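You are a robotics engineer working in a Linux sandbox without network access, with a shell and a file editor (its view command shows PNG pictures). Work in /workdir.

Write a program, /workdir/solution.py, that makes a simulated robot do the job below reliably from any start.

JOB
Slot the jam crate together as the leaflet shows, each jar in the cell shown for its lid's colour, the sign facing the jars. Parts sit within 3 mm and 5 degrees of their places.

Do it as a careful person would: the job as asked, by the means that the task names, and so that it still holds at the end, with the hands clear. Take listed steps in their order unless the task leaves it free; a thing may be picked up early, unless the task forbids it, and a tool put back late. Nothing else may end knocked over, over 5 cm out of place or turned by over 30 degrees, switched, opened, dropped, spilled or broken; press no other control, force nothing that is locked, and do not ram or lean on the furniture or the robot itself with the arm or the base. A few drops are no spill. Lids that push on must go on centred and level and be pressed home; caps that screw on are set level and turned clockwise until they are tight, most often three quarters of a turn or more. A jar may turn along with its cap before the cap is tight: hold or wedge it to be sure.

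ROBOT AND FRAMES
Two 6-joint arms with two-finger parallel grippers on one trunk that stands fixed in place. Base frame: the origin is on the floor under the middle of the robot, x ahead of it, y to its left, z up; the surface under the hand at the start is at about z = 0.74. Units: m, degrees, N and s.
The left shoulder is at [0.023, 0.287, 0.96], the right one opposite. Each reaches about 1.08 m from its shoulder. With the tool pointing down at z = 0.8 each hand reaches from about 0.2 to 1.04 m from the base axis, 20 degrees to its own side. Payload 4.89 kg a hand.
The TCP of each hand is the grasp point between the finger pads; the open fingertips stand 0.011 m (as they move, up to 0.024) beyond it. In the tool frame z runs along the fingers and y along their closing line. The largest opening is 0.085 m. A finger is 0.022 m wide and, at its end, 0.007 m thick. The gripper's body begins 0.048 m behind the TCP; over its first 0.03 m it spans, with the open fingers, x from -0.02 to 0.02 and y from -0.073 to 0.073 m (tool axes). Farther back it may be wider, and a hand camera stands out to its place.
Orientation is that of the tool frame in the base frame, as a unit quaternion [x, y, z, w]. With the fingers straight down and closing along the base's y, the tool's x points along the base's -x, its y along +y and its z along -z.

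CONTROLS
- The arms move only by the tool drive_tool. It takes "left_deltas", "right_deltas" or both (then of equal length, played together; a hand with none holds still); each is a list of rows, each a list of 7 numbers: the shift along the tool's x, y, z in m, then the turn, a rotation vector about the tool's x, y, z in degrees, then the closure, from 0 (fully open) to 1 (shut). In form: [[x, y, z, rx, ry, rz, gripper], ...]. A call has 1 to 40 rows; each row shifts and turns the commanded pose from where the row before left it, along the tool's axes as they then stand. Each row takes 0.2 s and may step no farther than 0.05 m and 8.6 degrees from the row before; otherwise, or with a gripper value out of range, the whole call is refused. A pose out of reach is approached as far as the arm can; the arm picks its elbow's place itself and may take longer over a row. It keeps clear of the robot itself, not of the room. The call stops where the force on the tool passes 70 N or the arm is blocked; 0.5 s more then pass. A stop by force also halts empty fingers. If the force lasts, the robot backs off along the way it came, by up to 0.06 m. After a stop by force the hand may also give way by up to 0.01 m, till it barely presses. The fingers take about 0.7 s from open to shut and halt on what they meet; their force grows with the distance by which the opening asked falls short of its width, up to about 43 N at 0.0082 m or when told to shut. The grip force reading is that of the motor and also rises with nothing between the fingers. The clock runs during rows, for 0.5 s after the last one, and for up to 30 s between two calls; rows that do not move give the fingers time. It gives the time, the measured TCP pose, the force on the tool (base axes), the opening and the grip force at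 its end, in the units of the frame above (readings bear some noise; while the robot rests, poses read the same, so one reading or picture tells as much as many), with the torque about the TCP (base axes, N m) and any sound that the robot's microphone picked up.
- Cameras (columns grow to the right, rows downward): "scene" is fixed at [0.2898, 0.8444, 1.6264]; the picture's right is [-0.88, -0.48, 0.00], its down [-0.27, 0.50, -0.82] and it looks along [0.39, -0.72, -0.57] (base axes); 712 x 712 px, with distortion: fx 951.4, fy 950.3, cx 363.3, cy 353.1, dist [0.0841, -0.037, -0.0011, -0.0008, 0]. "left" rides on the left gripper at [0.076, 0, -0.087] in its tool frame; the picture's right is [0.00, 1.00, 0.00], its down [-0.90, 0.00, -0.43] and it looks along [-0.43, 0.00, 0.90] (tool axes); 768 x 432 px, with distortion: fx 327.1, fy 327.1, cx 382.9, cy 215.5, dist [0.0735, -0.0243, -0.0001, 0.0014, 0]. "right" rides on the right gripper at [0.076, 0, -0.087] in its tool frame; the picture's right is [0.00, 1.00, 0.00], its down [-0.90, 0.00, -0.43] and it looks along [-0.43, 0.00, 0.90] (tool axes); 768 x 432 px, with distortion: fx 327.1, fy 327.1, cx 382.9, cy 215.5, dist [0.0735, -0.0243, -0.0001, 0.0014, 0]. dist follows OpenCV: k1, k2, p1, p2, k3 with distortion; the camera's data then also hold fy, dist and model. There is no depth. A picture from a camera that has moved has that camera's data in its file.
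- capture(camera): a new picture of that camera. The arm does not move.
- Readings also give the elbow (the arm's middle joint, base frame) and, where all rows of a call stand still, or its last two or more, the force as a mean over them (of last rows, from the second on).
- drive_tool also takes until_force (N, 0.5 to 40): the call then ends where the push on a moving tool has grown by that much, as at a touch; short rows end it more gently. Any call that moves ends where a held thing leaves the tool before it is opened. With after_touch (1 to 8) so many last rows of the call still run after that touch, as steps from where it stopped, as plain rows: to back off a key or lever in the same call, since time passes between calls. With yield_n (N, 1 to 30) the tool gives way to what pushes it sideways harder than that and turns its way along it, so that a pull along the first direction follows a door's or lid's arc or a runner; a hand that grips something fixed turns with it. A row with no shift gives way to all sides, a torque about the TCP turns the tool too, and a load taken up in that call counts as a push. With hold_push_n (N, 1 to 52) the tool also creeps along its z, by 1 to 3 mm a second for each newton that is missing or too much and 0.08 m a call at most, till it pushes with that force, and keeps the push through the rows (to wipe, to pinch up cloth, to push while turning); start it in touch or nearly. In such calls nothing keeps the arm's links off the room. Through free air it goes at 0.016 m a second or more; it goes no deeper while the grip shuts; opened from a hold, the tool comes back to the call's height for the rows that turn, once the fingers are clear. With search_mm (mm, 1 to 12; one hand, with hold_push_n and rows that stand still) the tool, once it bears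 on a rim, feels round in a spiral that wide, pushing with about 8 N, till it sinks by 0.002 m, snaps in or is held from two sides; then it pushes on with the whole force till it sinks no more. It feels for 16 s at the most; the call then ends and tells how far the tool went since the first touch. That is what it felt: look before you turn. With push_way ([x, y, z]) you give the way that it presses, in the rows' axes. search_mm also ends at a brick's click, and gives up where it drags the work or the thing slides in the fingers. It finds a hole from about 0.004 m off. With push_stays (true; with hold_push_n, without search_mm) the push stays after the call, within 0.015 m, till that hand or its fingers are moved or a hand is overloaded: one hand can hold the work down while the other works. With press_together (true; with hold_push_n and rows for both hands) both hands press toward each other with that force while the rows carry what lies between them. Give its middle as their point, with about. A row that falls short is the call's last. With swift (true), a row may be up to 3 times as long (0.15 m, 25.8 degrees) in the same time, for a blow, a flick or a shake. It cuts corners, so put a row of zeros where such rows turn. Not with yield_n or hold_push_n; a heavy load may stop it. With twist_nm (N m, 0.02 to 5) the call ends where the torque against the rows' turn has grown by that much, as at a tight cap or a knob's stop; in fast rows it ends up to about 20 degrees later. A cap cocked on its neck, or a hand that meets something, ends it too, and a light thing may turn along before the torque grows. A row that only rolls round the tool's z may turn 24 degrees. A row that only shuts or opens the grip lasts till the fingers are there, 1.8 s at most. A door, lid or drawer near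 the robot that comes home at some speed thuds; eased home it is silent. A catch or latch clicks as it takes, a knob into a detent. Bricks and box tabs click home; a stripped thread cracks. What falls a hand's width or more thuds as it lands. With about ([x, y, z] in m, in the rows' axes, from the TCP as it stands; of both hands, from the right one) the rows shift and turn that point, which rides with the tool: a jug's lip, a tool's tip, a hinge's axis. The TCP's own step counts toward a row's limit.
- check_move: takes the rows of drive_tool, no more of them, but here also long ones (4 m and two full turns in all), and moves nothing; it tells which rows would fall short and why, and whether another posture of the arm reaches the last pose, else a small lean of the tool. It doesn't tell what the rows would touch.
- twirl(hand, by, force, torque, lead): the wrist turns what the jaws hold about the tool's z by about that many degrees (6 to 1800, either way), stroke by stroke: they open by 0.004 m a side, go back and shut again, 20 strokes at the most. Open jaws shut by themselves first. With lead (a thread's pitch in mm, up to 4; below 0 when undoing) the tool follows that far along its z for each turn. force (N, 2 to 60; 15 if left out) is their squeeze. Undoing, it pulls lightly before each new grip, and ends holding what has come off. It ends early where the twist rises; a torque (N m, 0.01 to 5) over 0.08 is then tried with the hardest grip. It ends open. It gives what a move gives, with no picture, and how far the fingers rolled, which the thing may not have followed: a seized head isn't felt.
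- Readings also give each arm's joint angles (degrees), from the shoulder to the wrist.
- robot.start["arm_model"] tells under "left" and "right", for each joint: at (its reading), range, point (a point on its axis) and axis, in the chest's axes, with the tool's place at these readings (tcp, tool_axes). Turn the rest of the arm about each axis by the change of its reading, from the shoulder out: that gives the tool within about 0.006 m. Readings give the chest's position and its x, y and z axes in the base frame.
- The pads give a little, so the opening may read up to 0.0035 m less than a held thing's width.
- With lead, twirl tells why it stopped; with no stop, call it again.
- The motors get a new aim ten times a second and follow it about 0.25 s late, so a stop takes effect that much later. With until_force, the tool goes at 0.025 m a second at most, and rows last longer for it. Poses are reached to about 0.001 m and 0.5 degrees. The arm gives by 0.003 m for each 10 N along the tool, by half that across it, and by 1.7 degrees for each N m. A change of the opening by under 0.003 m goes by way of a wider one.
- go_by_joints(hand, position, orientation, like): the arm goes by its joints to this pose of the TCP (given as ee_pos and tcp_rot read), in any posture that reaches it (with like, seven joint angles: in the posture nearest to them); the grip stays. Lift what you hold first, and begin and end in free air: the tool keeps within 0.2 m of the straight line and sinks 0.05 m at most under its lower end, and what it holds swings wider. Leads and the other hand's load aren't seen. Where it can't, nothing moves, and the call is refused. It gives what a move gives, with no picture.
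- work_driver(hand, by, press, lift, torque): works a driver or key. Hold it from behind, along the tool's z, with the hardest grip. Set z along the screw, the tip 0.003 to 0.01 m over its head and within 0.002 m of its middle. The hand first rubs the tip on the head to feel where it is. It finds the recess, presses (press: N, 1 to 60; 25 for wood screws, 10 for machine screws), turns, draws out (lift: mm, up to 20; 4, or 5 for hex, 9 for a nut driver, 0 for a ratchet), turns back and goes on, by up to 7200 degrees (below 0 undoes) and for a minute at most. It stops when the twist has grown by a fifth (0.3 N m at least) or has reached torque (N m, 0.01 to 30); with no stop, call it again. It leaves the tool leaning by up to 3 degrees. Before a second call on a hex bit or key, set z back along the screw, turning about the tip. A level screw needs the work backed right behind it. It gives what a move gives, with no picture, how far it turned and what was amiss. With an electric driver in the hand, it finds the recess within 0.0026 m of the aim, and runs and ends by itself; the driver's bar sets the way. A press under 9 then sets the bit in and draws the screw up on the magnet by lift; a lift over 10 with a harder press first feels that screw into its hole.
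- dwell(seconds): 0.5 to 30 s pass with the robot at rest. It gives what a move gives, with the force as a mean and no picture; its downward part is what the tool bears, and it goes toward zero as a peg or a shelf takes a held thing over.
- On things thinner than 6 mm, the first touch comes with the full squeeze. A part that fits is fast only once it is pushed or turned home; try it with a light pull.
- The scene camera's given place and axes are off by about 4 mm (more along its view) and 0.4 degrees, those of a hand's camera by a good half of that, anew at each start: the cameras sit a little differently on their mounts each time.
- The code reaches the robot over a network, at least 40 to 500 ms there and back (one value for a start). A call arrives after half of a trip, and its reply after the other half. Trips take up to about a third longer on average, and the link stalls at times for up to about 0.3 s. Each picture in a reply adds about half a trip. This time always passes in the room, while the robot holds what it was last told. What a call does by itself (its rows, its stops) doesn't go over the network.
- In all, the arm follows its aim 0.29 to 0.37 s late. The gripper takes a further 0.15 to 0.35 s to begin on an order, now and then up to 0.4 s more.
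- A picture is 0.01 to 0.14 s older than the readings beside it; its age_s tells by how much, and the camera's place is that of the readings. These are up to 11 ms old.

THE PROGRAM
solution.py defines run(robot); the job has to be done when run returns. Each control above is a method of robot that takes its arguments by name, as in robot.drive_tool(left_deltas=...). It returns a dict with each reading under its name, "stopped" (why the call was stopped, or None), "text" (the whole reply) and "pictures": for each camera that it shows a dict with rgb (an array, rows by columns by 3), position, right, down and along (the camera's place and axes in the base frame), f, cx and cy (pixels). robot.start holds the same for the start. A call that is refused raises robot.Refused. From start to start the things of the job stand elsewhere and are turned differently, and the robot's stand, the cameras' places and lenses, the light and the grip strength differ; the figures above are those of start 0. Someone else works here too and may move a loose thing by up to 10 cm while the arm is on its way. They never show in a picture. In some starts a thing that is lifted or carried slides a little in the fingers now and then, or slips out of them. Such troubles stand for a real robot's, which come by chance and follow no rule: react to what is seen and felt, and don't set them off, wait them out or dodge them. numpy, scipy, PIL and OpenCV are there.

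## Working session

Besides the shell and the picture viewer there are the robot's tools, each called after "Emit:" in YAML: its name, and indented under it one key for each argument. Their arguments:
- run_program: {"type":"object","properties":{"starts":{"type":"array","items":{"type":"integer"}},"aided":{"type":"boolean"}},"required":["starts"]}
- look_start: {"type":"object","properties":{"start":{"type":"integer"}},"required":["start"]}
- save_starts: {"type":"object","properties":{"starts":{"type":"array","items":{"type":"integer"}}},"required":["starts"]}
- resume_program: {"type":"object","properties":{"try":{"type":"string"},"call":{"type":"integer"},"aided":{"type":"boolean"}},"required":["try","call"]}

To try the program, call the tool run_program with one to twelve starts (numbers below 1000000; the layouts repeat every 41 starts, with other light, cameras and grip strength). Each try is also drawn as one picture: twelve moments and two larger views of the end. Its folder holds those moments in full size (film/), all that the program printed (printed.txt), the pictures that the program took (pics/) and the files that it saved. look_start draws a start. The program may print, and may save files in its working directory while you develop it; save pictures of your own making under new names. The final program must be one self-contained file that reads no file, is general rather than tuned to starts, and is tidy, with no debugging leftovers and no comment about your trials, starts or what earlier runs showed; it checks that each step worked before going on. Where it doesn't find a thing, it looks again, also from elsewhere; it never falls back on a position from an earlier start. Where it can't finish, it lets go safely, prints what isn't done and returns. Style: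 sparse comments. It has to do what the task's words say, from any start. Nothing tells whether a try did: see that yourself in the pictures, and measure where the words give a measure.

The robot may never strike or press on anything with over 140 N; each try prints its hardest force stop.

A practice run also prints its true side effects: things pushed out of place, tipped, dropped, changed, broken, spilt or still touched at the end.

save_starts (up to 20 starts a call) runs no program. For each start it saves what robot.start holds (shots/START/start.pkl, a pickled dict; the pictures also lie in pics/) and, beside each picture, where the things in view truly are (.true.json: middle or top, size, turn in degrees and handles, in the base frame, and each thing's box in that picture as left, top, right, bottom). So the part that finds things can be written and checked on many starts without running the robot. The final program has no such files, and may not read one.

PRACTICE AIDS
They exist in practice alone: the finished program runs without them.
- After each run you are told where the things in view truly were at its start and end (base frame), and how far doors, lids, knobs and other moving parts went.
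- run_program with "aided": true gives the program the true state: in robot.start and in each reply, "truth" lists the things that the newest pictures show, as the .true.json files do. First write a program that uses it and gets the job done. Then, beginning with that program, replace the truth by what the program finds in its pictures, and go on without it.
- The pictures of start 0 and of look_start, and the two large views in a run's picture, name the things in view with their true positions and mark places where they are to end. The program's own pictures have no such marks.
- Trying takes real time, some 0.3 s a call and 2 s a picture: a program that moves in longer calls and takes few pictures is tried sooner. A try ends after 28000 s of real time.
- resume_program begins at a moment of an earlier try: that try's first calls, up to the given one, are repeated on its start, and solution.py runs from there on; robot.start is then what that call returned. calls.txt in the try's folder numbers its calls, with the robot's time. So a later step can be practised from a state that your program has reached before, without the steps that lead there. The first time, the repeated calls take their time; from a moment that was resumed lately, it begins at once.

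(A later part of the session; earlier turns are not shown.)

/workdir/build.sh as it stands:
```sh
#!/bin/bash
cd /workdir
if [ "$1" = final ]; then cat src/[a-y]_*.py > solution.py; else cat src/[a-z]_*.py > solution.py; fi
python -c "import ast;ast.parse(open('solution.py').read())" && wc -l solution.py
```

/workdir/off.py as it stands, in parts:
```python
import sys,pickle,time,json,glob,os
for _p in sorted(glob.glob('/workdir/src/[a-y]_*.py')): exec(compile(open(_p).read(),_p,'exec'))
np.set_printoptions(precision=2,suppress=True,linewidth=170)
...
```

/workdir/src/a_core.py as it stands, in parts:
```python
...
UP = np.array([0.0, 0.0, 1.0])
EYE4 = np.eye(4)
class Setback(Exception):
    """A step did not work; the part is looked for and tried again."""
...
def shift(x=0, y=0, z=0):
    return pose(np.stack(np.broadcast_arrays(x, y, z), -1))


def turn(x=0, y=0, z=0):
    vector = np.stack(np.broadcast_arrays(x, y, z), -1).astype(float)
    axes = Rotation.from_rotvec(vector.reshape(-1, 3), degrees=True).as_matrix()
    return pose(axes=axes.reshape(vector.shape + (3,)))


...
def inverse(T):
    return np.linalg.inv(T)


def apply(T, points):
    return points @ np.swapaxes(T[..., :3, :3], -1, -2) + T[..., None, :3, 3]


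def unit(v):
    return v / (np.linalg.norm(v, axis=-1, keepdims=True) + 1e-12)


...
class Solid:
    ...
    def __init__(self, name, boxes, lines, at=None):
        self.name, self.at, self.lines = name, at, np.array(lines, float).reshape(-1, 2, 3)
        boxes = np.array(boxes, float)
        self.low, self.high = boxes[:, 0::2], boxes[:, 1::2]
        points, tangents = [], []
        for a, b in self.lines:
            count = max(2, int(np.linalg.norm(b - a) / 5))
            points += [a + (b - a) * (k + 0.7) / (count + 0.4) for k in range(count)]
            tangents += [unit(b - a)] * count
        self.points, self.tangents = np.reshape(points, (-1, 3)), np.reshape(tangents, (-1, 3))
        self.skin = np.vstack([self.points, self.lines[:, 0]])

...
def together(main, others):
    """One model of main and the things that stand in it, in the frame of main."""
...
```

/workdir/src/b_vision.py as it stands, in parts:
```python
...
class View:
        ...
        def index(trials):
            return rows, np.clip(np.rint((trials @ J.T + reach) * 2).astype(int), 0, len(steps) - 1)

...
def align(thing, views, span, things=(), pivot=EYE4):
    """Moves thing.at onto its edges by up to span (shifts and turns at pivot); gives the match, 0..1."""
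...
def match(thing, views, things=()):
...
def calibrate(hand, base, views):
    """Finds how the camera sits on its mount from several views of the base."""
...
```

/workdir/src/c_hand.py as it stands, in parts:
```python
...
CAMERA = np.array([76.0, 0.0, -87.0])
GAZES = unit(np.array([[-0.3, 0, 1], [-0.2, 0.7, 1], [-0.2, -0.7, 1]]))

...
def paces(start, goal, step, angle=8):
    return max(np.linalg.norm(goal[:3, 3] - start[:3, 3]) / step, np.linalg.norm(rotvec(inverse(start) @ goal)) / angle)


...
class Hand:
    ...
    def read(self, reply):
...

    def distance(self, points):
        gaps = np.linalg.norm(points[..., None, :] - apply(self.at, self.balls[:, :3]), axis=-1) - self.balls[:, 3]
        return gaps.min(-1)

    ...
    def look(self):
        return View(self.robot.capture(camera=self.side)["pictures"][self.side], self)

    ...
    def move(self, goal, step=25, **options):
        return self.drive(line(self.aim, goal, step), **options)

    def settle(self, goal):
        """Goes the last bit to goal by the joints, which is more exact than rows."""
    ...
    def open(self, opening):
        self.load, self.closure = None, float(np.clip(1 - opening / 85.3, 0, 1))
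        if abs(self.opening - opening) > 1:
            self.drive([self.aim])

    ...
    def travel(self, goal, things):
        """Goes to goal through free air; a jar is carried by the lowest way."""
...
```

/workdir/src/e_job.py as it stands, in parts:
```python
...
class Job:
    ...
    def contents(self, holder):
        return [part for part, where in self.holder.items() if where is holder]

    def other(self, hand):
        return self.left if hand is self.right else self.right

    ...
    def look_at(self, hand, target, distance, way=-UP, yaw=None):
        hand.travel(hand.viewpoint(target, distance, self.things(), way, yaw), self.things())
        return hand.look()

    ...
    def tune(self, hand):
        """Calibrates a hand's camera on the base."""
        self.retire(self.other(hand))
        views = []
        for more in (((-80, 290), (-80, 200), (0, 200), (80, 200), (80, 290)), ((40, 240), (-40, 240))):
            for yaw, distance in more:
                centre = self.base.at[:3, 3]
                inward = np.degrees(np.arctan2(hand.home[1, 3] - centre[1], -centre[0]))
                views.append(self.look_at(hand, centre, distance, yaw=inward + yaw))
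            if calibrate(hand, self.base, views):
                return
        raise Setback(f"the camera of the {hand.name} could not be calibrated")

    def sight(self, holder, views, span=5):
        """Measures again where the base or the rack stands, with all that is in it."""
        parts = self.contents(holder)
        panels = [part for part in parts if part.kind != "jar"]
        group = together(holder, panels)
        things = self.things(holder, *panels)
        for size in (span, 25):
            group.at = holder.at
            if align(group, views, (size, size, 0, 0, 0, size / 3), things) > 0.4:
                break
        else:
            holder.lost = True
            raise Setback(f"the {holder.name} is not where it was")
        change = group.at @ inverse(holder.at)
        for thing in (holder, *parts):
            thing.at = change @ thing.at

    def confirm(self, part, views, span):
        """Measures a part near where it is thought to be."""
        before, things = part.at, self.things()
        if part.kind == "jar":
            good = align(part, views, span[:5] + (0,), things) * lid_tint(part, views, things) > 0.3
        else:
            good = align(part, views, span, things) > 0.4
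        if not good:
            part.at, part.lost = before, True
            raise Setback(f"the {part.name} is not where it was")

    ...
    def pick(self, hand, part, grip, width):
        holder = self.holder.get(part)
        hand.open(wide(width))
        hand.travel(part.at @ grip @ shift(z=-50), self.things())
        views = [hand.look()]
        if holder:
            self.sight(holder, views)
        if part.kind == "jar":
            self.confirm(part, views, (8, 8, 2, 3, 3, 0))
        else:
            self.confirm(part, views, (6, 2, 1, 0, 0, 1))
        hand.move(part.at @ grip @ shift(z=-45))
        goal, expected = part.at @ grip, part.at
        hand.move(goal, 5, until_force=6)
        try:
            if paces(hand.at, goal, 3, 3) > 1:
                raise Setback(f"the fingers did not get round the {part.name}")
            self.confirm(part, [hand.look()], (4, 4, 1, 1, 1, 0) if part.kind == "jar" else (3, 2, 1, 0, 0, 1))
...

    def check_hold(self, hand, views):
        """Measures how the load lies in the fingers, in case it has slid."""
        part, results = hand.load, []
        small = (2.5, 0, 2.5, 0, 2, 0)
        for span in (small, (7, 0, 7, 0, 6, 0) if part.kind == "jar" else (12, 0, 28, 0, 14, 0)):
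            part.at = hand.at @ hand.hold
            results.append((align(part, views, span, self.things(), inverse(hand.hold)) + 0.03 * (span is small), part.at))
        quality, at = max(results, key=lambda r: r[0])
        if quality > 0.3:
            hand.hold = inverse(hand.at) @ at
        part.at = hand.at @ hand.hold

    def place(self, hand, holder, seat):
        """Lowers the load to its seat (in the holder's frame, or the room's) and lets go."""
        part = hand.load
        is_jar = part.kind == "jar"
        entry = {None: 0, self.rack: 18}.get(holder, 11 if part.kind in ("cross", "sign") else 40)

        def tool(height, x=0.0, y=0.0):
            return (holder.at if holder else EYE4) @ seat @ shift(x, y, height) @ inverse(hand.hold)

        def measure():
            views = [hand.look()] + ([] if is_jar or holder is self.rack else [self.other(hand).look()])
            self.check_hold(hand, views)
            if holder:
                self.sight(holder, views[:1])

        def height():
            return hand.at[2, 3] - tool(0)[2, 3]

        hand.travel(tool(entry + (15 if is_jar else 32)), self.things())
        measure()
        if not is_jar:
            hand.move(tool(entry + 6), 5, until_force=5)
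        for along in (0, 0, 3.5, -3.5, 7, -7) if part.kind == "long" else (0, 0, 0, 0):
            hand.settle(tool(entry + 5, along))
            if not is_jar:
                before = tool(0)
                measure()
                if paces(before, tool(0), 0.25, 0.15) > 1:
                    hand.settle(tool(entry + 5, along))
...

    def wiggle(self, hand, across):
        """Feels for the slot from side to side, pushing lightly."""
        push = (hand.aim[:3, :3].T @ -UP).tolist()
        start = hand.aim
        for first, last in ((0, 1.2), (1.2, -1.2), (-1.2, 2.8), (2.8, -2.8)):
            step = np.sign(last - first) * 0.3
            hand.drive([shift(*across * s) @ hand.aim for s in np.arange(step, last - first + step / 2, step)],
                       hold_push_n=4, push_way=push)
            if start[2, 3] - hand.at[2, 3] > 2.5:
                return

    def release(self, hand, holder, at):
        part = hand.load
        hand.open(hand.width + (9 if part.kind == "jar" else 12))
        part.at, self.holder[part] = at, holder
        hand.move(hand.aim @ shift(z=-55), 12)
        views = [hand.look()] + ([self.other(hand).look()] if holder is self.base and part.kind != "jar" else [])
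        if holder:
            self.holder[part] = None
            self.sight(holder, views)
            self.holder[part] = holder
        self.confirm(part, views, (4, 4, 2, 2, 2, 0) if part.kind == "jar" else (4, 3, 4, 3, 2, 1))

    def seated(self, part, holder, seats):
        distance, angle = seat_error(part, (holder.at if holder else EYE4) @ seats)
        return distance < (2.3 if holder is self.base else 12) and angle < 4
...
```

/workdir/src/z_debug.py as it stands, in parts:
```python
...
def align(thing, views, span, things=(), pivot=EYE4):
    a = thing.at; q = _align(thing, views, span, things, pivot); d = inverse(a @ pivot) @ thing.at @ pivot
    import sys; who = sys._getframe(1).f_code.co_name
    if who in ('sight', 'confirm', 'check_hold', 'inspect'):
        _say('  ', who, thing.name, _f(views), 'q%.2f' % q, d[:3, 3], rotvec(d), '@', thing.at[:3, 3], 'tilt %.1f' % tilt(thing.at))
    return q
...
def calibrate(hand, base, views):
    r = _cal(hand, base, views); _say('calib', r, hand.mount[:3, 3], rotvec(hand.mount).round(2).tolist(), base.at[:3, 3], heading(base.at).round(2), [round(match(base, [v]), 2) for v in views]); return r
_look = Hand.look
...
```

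View /workdir/view/a.png

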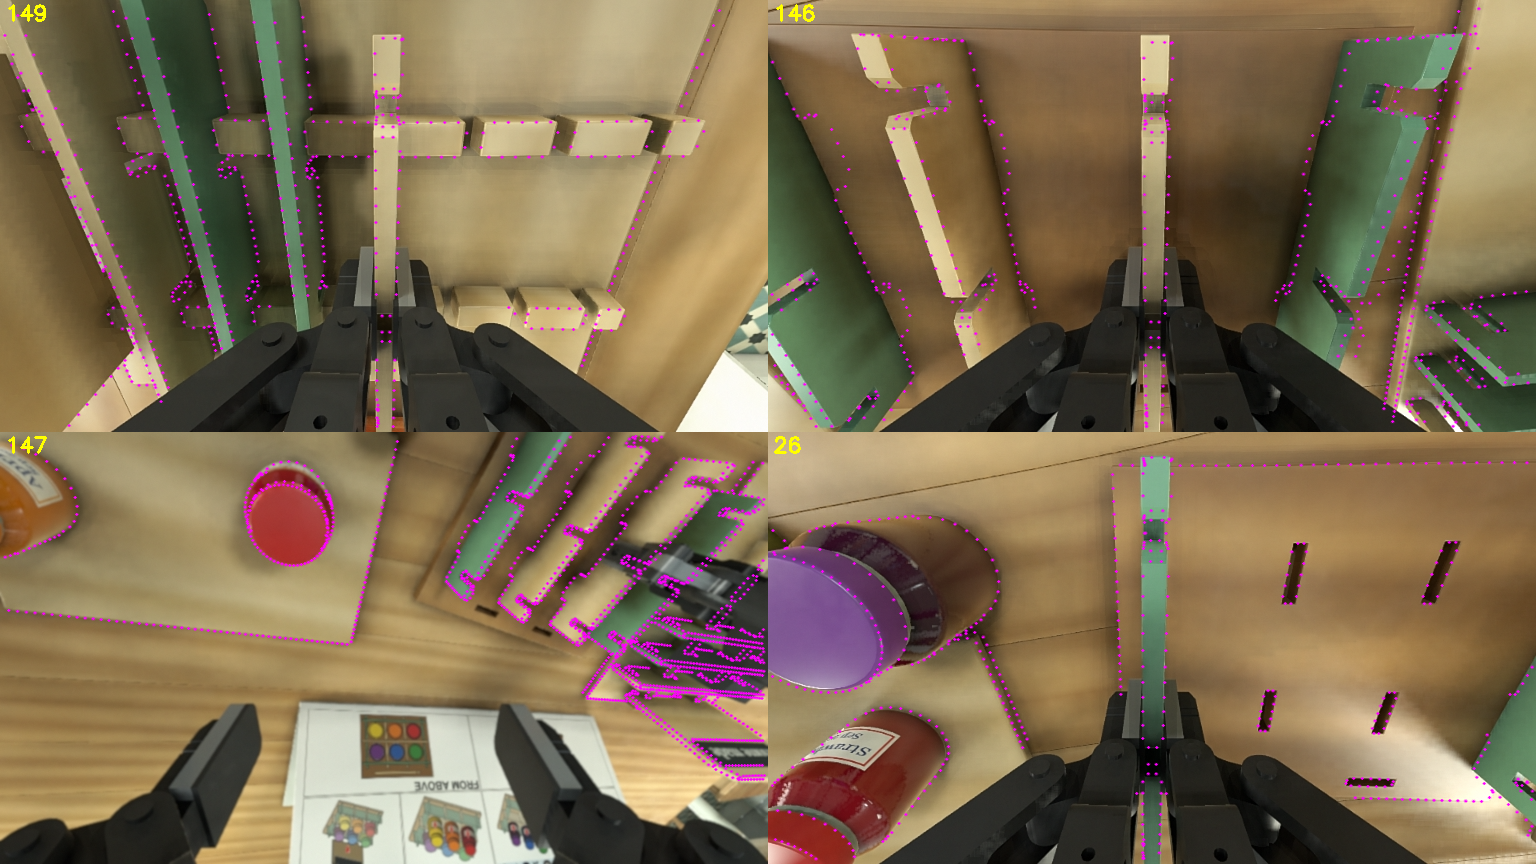

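```bash
cd /workdir; cat > ed.py <<'E'
def sub(f,old,new,n=1):
    p='/workdir/src/'+f+'.py'; s=open(p).read()
    assert s.count(old)>=1,(f,old[:60]); assert n==0 or s.count(old)==n,(s.count(old),old[:60])
    open(p,'w').write(s.replace(old,new))
def span(f,start,end,new):
    p='/workdir/src/'+f+'.py'; s=open(p).read(); a=s.index(start); b=s.index(end,a+1) if end else len(s)
    open(p,'w').write(s[:a]+new+s[b:])
E
python - <<'E'
from ed import *
span('a_core',"        points, tangents = [], []\n        for a, b in self.lines","    def distance(self, points):\n        local = apply(inverse(self.at), points)[..., None, :]",
'''        self.skin = np.vstack([self.along_lines(7.0)[0], self.lines[:, 0]])

    def along_lines(self, spacing):
        starts, runs = self.lines[:, 0], self.lines[:, 1] - self.lines[:, 0]
        counts = np.maximum(2, np.linalg.norm(runs, axis=1) / spacing).astype(int)
        which = np.repeat(np.arange(len(counts)), counts)
        shares = (np.arange(len(which)) - (np.cumsum(counts) - counts)[which] + 0.7) / (counts[which] + 0.4)
        return starts[which] + runs[which] * shares[:, None], unit(runs)[which]

    def edges(self, eye):
        return self.along_lines(np.clip(np.linalg.norm(self.lines.mean(1) - eye, axis=1) / 55, 1.2, 6))

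''')
sub('c_hand',"[-0.2, 0.7, 1], [-0.2, -0.7, 1]","[-0.3, 0.55, 1], [-0.3, -0.55, 1]")
span('e_job',"        for more in (((-80, 290)","            if calibrate(hand",
'''        for more in (((-80, 290, 0, 0), (-80, 220, 0.6, -70), (0, 230, 0.6, 0), (80, 220, 0.6, 70), (80, 200, 0, 0)),
                     ((40, 260, 0.3, 0), (-40, 260, 0.3, 0))):
            for yaw, distance, slant, bearing in more:
                centre = self.base.at[:3, 3]
                outward = np.degrees(np.arctan2(centre[1] - hand.home[1, 3], centre[0]))
                way = slant * turn(z=outward + bearing)[:3, 0] - UP
                views.append(self.look_at(hand, centre, distance, way, outward + 180 + yaw))
''')
span('e_job',"    def sight(self, holder","    def confirm(",
'''    def group(self, holder):
        """One model of a holder with its panels, and the things that may hide it."""
        panels = [part for part in self.contents(holder) if part.kind != "jar"]
        return together(holder, panels), self.things(holder, *panels)

    def shove(self, holder, at):
        change = at @ inverse(holder.at)
        for thing in (holder, *self.contents(holder)):
            thing.at = change @ thing.at

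    def sight(self, holder, views, span=5):
        """Measures again where the base or the rack stands, with all that is in it."""
        group, things = self.group(holder)
        for size in (span, 25):
            group.at = holder.at
            if align(group, views, (size, size, 0, 0, 0, size / 3), things) > 0.4:
                return self.shove(holder, group.at)
        holder.lost = True
        raise Setback(f"the {holder.name} is not where it was")

    def side_view(self, hand):
        """The other hand's picture, tied to the crate as this hand measured it; none if the crate is not seen."""
        view = self.other(hand).look()
        group, things = self.group(self.base)
        if align(group, [view], (5, 5, 4, 0, 0, 1), things) < 0.35:
            return []
        view.given = self.base.at @ inverse(group.at) @ view.given
        return [view]

''')
span('e_job',"    def check_hold(","    def wiggle(",
'''    def check_hold(self, hand, views):
        """Measures how the load lies in the fingers, in case it has slid."""
        part, results = hand.load, []
        small = (2.5, 1, 2.5, 0, 2, 0.5)
        for span in (small, (7, 1, 7, 0, 6, 0) if part.kind == "jar" else (12, 1, 28, 0, 14, 0.5)):
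            part.at = hand.at @ hand.hold
            results.append((align(part, views, span, self.things(), inverse(hand.hold)) + 0.03 * (span is small), part.at))
        quality, at = max(results, key=lambda r: r[0])
        if quality > 0.3:
            hand.hold = inverse(hand.at) @ at
        part.at = hand.at @ hand.hold

    def place(self, hand, holder, seat):
        """Lowers the load to its seat (in the holder's frame, or the room's)."""
        part = hand.load
        is_jar, tabs = part.kind == "jar", holder is self.base and part.kind in ("cross", "sign")
        entry = 11 if tabs else {None: 0, self.rack: 18, self.base: 40}[holder]
        aside = 12 if tabs else 0

        def tool(height, x=0.0, y=0.0):
            return (holder.at if holder else EYE4) @ seat @ shift(x, y, height) @ inverse(hand.hold)

        def measure():
            views = [hand.look()]
            if holder:
                self.sight(holder, views)
            if tabs:
                bare = together(holder, [])
                align(bare, views, (1, 1, 0, 0, 0, 0.4), self.things(holder))
                self.shove(holder, bare.at)
            self.check_hold(hand, views + (self.side_view(hand) if holder is self.base and not is_jar else []))

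        def height():
            return hand.at[2, 3] - tool(0)[2, 3]

        hand.travel(tool(entry + (15 if is_jar else 32), y=aside), self.things())
        measure()
        for along in (0, 0, 3.5, -3.5, 7, -7) if part.kind == "long" else (0, 0, 0, 0):
            if not is_jar:
                hand.move(tool(entry + 6, along, aside), 5, until_force=5)
                measure()
            hand.settle(tool(entry + 4, along))
            hand.move(tool(-4, along), 2.5 if is_jar else 1.5, until_force=3 if is_jar else 5)
            if height() > entry - 4 > 0 and not is_jar:
                self.wiggle(hand, (holder.at @ seat)[:3, 1])
                hand.move(shift(z=-height() - 4) @ hand.aim, 1.5, until_force=5)
            if height() > 3:
                measure()
            if height() < 3:
                break
            hand.move(shift(z=entry + 6 - height()) @ hand.aim, 8)
        else:
            raise Setback(f"the {part.name} does not go in")
        if holder is self.base and not is_jar:
            hand.move(shift(z=-8) @ hand.aim, 1, until_force=12)
        return tool(0) @ hand.hold

''')
span('e_job',"        views = [hand.look()] + ([self.other(hand).look()]","        self.confirm(part, views, (4, 4, 2",
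'''        views = [hand.look()]
        if holder:
            self.sight(holder, views)
        if holder is self.base and part.kind != "jar":
            views += self.side_view(hand)
''')
sub('e_job',"""                    self.holder[part] = holder
                    return
""","""                    self.holder[part] = holder
                    if holder is self.base and part.kind != "jar":
                        part.at = min(holder.at @ seats, key=lambda T: paces(T, part.at, 1))
                    return
""")
sub('z_debug',"'sight', 'confirm', 'check_hold', 'inspect'","'sight', 'confirm', 'check_hold', 'inspect', 'measure', 'side_view'")
sub('z_debug',"[round(match(base, [v]), 2) for v in views]","[int(100 * match(base, [v])) for v in views]")
E
./build.sh
```

```text
1393 solution.py
```

Emit:
run_program:
  starts: [4]
  aided: true

```text
start 4: the program ran to its end; ended at 1163 s after 508 calls; force stops 0; side effects: none; picture: runs/010_start4/film.png
truly, at the start (base frame, m): jam crate base middle [0.846, -0.02, 0.746], turned -101.0 degrees; crate end middle [0.674, 0.25, 0.773], turned -90.0 degrees; short divider middle [0.746, 0.25, 0.773], turned -90.0 degrees; short divider middle [0.782, 0.25, 0.773], turned -90.0 degrees; crate end middle [0.71, 0.25, 0.773], turned -90.0 degrees; crate side middle [0.818, 0.25, 0.768], turned -90.0 degrees; long divider middle [0.89, 0.25, 0.768], turned -90.0 degrees; crate side middle [0.854, 0.25, 0.768], turned -90.0 degrees; crate sign middle [0.926, 0.25, 0.817], turned -90.0 degrees; strawberry taster jar middle [0.775, -0.279, 0.786], turned -86.0 degrees; apricot taster jar middle [0.805, -0.437, 0.786], turned -117.0 degrees; lemon curd taster jar middle [0.916, -0.548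, 0.778], turned -25.0 degrees; gooseberry taster jar middle [0.664, -0.303, 0.778], turned 19.0 degrees; bilberry taster jar middle [0.69, -0.439, 0.782], turned 109.0 degrees; damson taster jar middle [0.681, -0.213, 0.778], turned 38.0 degrees; crate panel stand middle [0.8, 0.25, 0.753], turned -90.0 degrees
truly, at the end (base frame, m): jam crate base middle [0.768, -0.019, 0.746], turned -101.0 degrees; crate end middle [0.775, 0.081, 0.766], turned -11.0 degrees; short divider middle [0.751, -0.049, 0.766], turned -11.0 degrees; short divider middle [0.763, 0.016, 0.766], turned -11.0 degrees; crate end middle [0.739, -0.114, 0.766], turned -11.0 degrees; crate side middle [0.692, -0.004, 0.772], turned -101.0 degrees; long divider middle [0.757, -0.017, 0.772], turned -101.0 degrees; crate side middle [0.81, -0.094, 0.772], turned -101.0 degrees; crate sign middle [0.849, -0.034, 0.81], turned -101.0 degrees; strawberry taster jar middle [0.737, 0.055, 0.79], turned -66.0 degrees; apricot taster jar middle [0.725, -0.011, 0.79], turned -83.0 degrees; lemon curd taster jar middle [0.713, -0.075, 0.79], turned 9.0 degrees; gooseberry taster jar middle [0.802, 0.042, 0.79], turned 39.0 degrees; bilberry taster jar middle [0.79, -0.023, 0.79], turned 144.0 degrees; damson taster jar middle [0.777, -0.088, 0.79], turned 42.0 degrees; orange t-shirt middle [0.721, 0.511, 0.751], its own corners (two of the hem, then the upper outer ends) [[0.84, 0.535, 0.753], [0.838, 0.469, 0.749], [0.752, 0.441, 0.749], [0.753, 0.584, 0.751]], the middle of its top edge [0.846, 0.514, 0.748], 27% lying open
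The crate is assembled and filled.
t 1163.2 pics 185 setbacks 2
```

```bash
cd /workdir; grep -n -E "bring|SETBACK|step|wiggle|calib|END" runs/010_start4/log.txt | cut -c1-130; awk '/bring side/{c++} c==2' runs/010_start4/log.txt | grep -v "sight rack" | head -64 | cut -c1-150
```

```text
3:  15   46.1   calib True [-0.3  0.3 -2.1] [0.11, 0.04, 0.04] [834.6 -18.  752. ] -101.58 [84, 79, 80, 81, 86]
7:  34  101.9   calib True [ 1.8 -1.9  2.8] [-0.32, 0.12, 0.09] [834.3 -17.  752. ] -101.5 [76, 66, 68, 64, 70]
8:  34  101.9 bring end base A(2, 4, 4) fn
9:  34  101.9  step end base A(2, 4, 4) False fn
36:  57  158.8 bring end base A(2, 4, 4) None
37:  57  158.8  step end base A(2, 4, 4) False None
62:  79  207.0 bring short divider base A(2, 4, 4) None
63:  79  207.0  step short divider base A(2, 4, 4) False None
88: 100  251.2 bring short divider base A(2, 4, 4) None
89: 100  251.2  step short divider base A(2, 4, 4) False None
114: 122  297.0 bring sign rack A(1, 4, 4)
115: 122  297.0  step sign rack A(1, 4, 4) False None
133: 140  341.0 bring long divider base A(2, 4, 4) None
134: 140  341.0  step long divider base A(2, 4, 4) False None
157: 162  392.2 bring side base A(2, 4, 4) None
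158: 162  392.2  step side base A(2, 4, 4) False None
181: 183  438.5 bring side base A(2, 4, 4) None
182: 183  438.5  step side base A(2, 4, 4) False None
254: 243  555.9    SETBACK the side does not go in
255: 243  555.9  step side base A(2, 4, 4) True None
268: 252  576.4  step side base A(2, 4, 4) False None
340: 311  688.8    SETBACK the side does not go in
341: 311  688.8  step side base A(2, 4, 4) True None
359: 323  713.1    wiggle left hand [ 1. -0.  0.]
365: 328  722.7  step side base A(2, 4, 4) False None
398: 357  780.6 bring purple jar base A(24, 4, 4) None
399: 357  780.6  step purple jar base A(24, 4, 4) False None
412: 373  822.0 bring blue jar base A(24, 4, 4) None
413: 373  822.0  step blue jar base A(24, 4, 4) False None
426: 388  860.8 bring green jar base A(24, 4, 4) None
427: 388  860.8  step green jar base A(24, 4, 4) False None
440: 403  898.1 bring yellow jar base A(24, 4, 4) None
441: 403  898.1  step yellow jar base A(24, 4, 4) False None
454: 418  938.9  step yellow jar base A(24, 4, 4) False None
468: 433  970.2 bring orange jar base A(24, 4, 4) None
469: 433  970.2  step orange jar base A(24, 4, 4) False None
482: 448 1008.8  step orange jar base A(24, 4, 4) False None
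496: 463 1040.1 bring red jar base A(24, 4, 4) None
497: 463 1040.1  step red jar base A(24, 4, 4) False None
510: 478 1077.0 bring sign base A(1, 4, 4) None
511: 478 1077.0  step sign base A(1, 4, 4) False None
531: 497 1127.9    wiggle left hand [ 1.  -0.2  0. ]
541: 508 1163.2 END cpu 71 pics 185
 183  438.5 bring side base A(2, 4, 4) None
 183  438.5  step side base A(2, 4, 4) False None
 183  438.5   watch left hand <[821.8 -29.9 792. ] [  -0.   -0. -101.]>
 184  443.2   pick left hand side <[  0.   0. -11.] [  0. 180.   0.]> 6.00
 187  449.1       confirm side [v69] q0.85 [-16.5   0.1  -0.4] [ 0.  0. -0.] @ [854.7 266.1 787.6] tilt 0.0
 189  454.8       drive left 9 {'until_force': 6} [853.7 265.8 775.5] F [0.3, 0.1, 1.2] w 0.0201 
 190  454.8       confirm side [v70] q0.77 [-0.  -0.3  0.3] [ 0.  0. -0.] @ [854.5 266.1 788. ] tilt 0.0
 192  459.3   place left hand base <[ 0. 66. 40.] [0. 0. 0.]>
 194  464.7       sight base [v71] q0.75 [-0.5 -0.2  0. ] [0.  0.  0.1] @ [756.9 -16.8 752. ] tilt 0.0
 195  464.7       side_view base [v72] q0.54 [-1.   0.4  1.4] [0.  0.  0.1] @ [757.5 -15.8 753.4] tilt 0.0
 195  464.7       check_hold side [v71,v72] q0.54 [ 1.5  0.3 -0.4] [-0.   0.3  0.3] @ [822.  -27.7 864.8] tilt 0.0
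 195  464.7       check_hold side [v71,v72] q0.53 [ 1.6  0.3 -0.4] [-0.   0.2  0.3] @ [822.  -27.6 864.8] tilt 0.0
 196  469.5       drive left 6 {'until_force': 5} [821.4 -30.7 825. ] F [-0.1, 0.1, 0.9] w 0.0063 
 197  469.5       sight base [v73] q0.75 [-0.1  0.2  0. ] [0.  0.  0.1] @ [757.1 -16.7 752. ] tilt 0.0
 198  469.5       side_view base [v74] q0.56 [-1.   0.2  1.3] [ 0.  0. -0.] @ [757.5 -15.8 753.3] tilt 0.0
 198  469.5       check_hold side [v73,v74] q0.56 [ 0.7  0.1 -0. ] [-0.   0.2  0. ] @ [822.3 -28.5 837.9] tilt 0.2
 198  469.5       check_hold side [v73,v74] q0.57 [-11.2   0.1   0.1] [0.  0.2 0. ] @ [820.1 -40.2 837.8] tilt 0.2
 200  478.2       drive left 32 {'until_force': 5} [820.7 -31.5 799.3] F [0.4, -0.1, 0.4] w 0.0063 stopped in row 20 (left hand): the force on the too
 201  478.2       sight base [v75] q0.73 [0.1 0.2 0. ] [0. 0. 0.] @ [757.3 -16.9 752. ] tilt 0.0
 202  478.2       side_view base [v76] q0.54 [-0.8  0.2  1.6] [0.  0.  0.1] @ [757.6 -16.1 753.6] tilt 0.0
 202  478.2       check_hold side [v75,v76] q0.64 [1.8 0.3 1. ] [ 0. -1.  0.] @ [822.2 -27.3 811.2] tilt 0.7
 202  478.2       check_hold side [v75,v76] q0.64 [1.8 0.3 1. ] [-0. -1.  0.] @ [822.2 -27.4 811.2] tilt 0.7
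 204  483.9       drive left 1 {'until_force': 5} [820.8 -33.  825.6] F [0.4, -0.2, 0.5] w 0.0063 
 205  483.9       sight base [v77] q0.77 [ 0.2 -0.2  0. ] [ 0.  0. -0.] @ [757.1 -17.  752. ] tilt 0.0
 206  483.9       side_view base [v78] q0.55 [-1.4 -0.   1.2] [0.  0.  0.1] @ [757.3 -15.6 753.2] tilt 0.0
 206  483.9       check_hold side [v77,v78] q0.57 [-2.6 -0.2 -1. ] [ 0.   0.9 -0. ] @ [821.7 -31.6 838.6] tilt 0.6
 206  483.9       check_hold side [v77,v78] q0.57 [-2.6 -0.2 -1. ] [ 0.   0.9 -0. ] @ [821.7 -31.6 838.6] tilt 0.6
 208  492.5       drive left 32 {'until_force': 5} [821.1 -31.  799.1] F [0.5, 0.0, 0.2] w 0.0063 stopped in row 20 (left hand): the force on the tool
 209  492.5       sight base [v79] q0.72 [-0.1 -0.   0. ] [0. 0. 0.] @ [757.1 -16.9 752. ] tilt 0.0
 210  492.5       side_view base [v80] q0.55 [-1.   0.4  1.5] [0.  0.  0.1] @ [757.6 -16.  753.5] tilt 0.0
 210  492.5       check_hold side [v79,v80] q0.65 [ 1.6 -0.2  0.8] [-0.  -0.9 -0.1] @ [822.  -27.7 811.2] tilt 0.6
 210  492.5       check_hold side [v79,v80] q0.65 [ 1.6 -0.2  0.8] [-0.  -0.9 -0.1] @ [822.  -27.7 811.2] tilt 0.6
 212  498.5       drive left 2 {'until_force': 5} [820.2 -35.8 825.3] F [-0.6, -0.1, -0.1] w 0.0063 
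 213  498.5       sight base [v81] q0.78 [-0.1 -0.   0. ] [0. 0. 0.] @ [757.  -16.9 752. ] tilt 0.0
 214  498.5       side_view base [v82] q0.55 [-1.2  0.1  1.3] [0. 0. 0.] @ [757.4 -15.7 753.3] tilt 0.0
 214  498.5       check_hold side [v81,v82] q0.56 [-1.4  0.2 -0.9] [-0.   0.8  0.1] @ [821.1 -34.1 838.4] tilt 0.5
 214  498.5       check_hold side [v81,v82] q0.56 [-1.5  0.2 -0.9] [-0.   0.9  0.1] @ [821.1 -34.2 838.4] tilt 0.6
 216  507.2       drive left 32 {'until_force': 5} [820.5 -34.5 799.3] F [-0.1, -0.4, 0.8] w 0.0063 stopped in row 20 (left hand): the force on the to
 217  507.2       sight base [v83] q0.70 [ 0.2 -0.3  0. ] [ 0.  0. -0.] @ [756.7 -17.  752. ] tilt 0.0
 218  507.2       side_view base [v84] q0.55 [-1.2  0.6  1.5] [0.  0.  0.2] @ [757.5 -15.9 753.5] tilt 0.0
 218  507.2       check_hold side [v83,v84] q0.62 [-0.4 -0.3  1. ] [ 0.  -1.   0.1] @ [820.9 -32.9 811.4] tilt 0.6
 218  507.2       check_hold side [v83,v84] q0.65 [ 6.1 -0.2  1. ] [ 0.  -1.   0.1] @ [822.2 -26.6 811.4] tilt 0.6
 220  512.9       drive left 2 {'until_force': 5} [821.6 -27.4 825.4] F [0.3, 0.2, 0.0] w 0.0063 
 221  512.9       sight base [v85] q0.75 [0.  0.2 0. ] [ 0.  0. -0.] @ [756.9 -17.1 752. ] tilt 0.0
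 222  512.9       side_view base [v86] q0.56 [-1.5  0.2  1.3] [0.  0.  0.1] @ [757.4 -15.7 753.3] tilt 0.0
 222  512.9       check_hold side [v85,v86] q0.58 [-0.1 -0.  -0.8] [ 0.   1.1 -0.1] @ [822.1 -26.2 838.4] tilt 0.7
 222  512.9       check_hold side [v85,v86] q0.58 [-0.1 -0.  -0.8] [ 0.   1.1 -0.1] @ [822.1 -26.2 838.4] tilt 0.7
 224  521.7       drive left 32 {'until_force': 5} [821.9 -27.5 799.5] F [0.3, 0.1, 0.3] w 0.0063 stopped in row 20 (left hand): the force on the tool
 225  521.7       sight base [v87] q0.75 [-0.1  0.1  0. ] [0. 0. 0.] @ [757. -17. 752.] tilt 0.0
 226  521.7       side_view base [v88] q0.55 [-1.   0.5  1.6] [0.  0.  0.1] @ [757.7 -16.1 753.6] tilt 0.0
 226  521.7       check_hold side [v87,v88] q0.65 [0.7 0.1 1.2] [ 0.  -1.   0.1] @ [822.6 -25.4 811.2] tilt 0.5
 226  521.7       check_hold side [v87,v88] q0.64 [9.8 0.2 1.5] [ 0.  -1.   0.1] @ [824.3 -16.4 811. ] tilt 0.5
 228  527.9       drive left 3 {'until_force': 5} [819.8 -38.8 826.7] F [0.0, 0.8, 0.3] w 0.0063 
 229  527.9       sight base [v89] q0.77 [ 0.1 -0.   0. ] [ 0.  0. -0.] @ [757.  -17.1 752. ] tilt 0.0
 230  527.9       side_view base [v90] q0.56 [-1.2  0.3  1.4] [0.  0.  0.1] @ [757.5 -15.9 753.4] tilt 0.0
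 230  527.9       check_hold side [v89,v90] q0.55 [-0.5  0.  -1.1] [-0.   0.8 -0.1] @ [820.4 -37.4 839.5] tilt 0.3
 230  527.9       check_hold side [v89,v90] q0.55 [-0.5  0.  -1.1] [-0.   0.8 -0.1] @ [820.4 -37.4 839.6] tilt 0.3
 232  536.8       drive left 32 {'until_force': 5} [820.3 -37.9 799.3] F [0.1, -0.7, 0.4] w 0.0063 stopped in row 20 (left hand): the force on the too
 233  536.8       sight base [v91] q0.75 [-0.4  0.1  0. ] [0. 0. 0.] @ [757.1 -16.7 752. ] tilt 0.0
 234  536.8       side_view base [v92] q0.55 [-0.8  0.3  1.4] [0.  0.  0.1] @ [757.6 -15.9 753.4] tilt 0.0
 234  536.8       check_hold side [v91,v92] q0.62 [0.4 0.  0.8] [ 0.  -0.7  0.1] @ [821.  -35.9 811.3] tilt 0.5
 234  536.8       check_hold side [v91,v92] q0.62 [0.4 0.  0.8] [ 0.  -0.8  0.1] @ [821.  -35.9 811.3] tilt 0.5
 236  542.9       drive left 3 {'until_force': 5} [822.6 -23.9 825.9] F [-0.1, 0.1, -0.8] w 0.0063 
 237  542.9       sight base [v93] q0.76 [ 0.2 -0.1  0. ] [0. 0. 0.] @ [757.  -16.9 752. ] tilt 0.0
```

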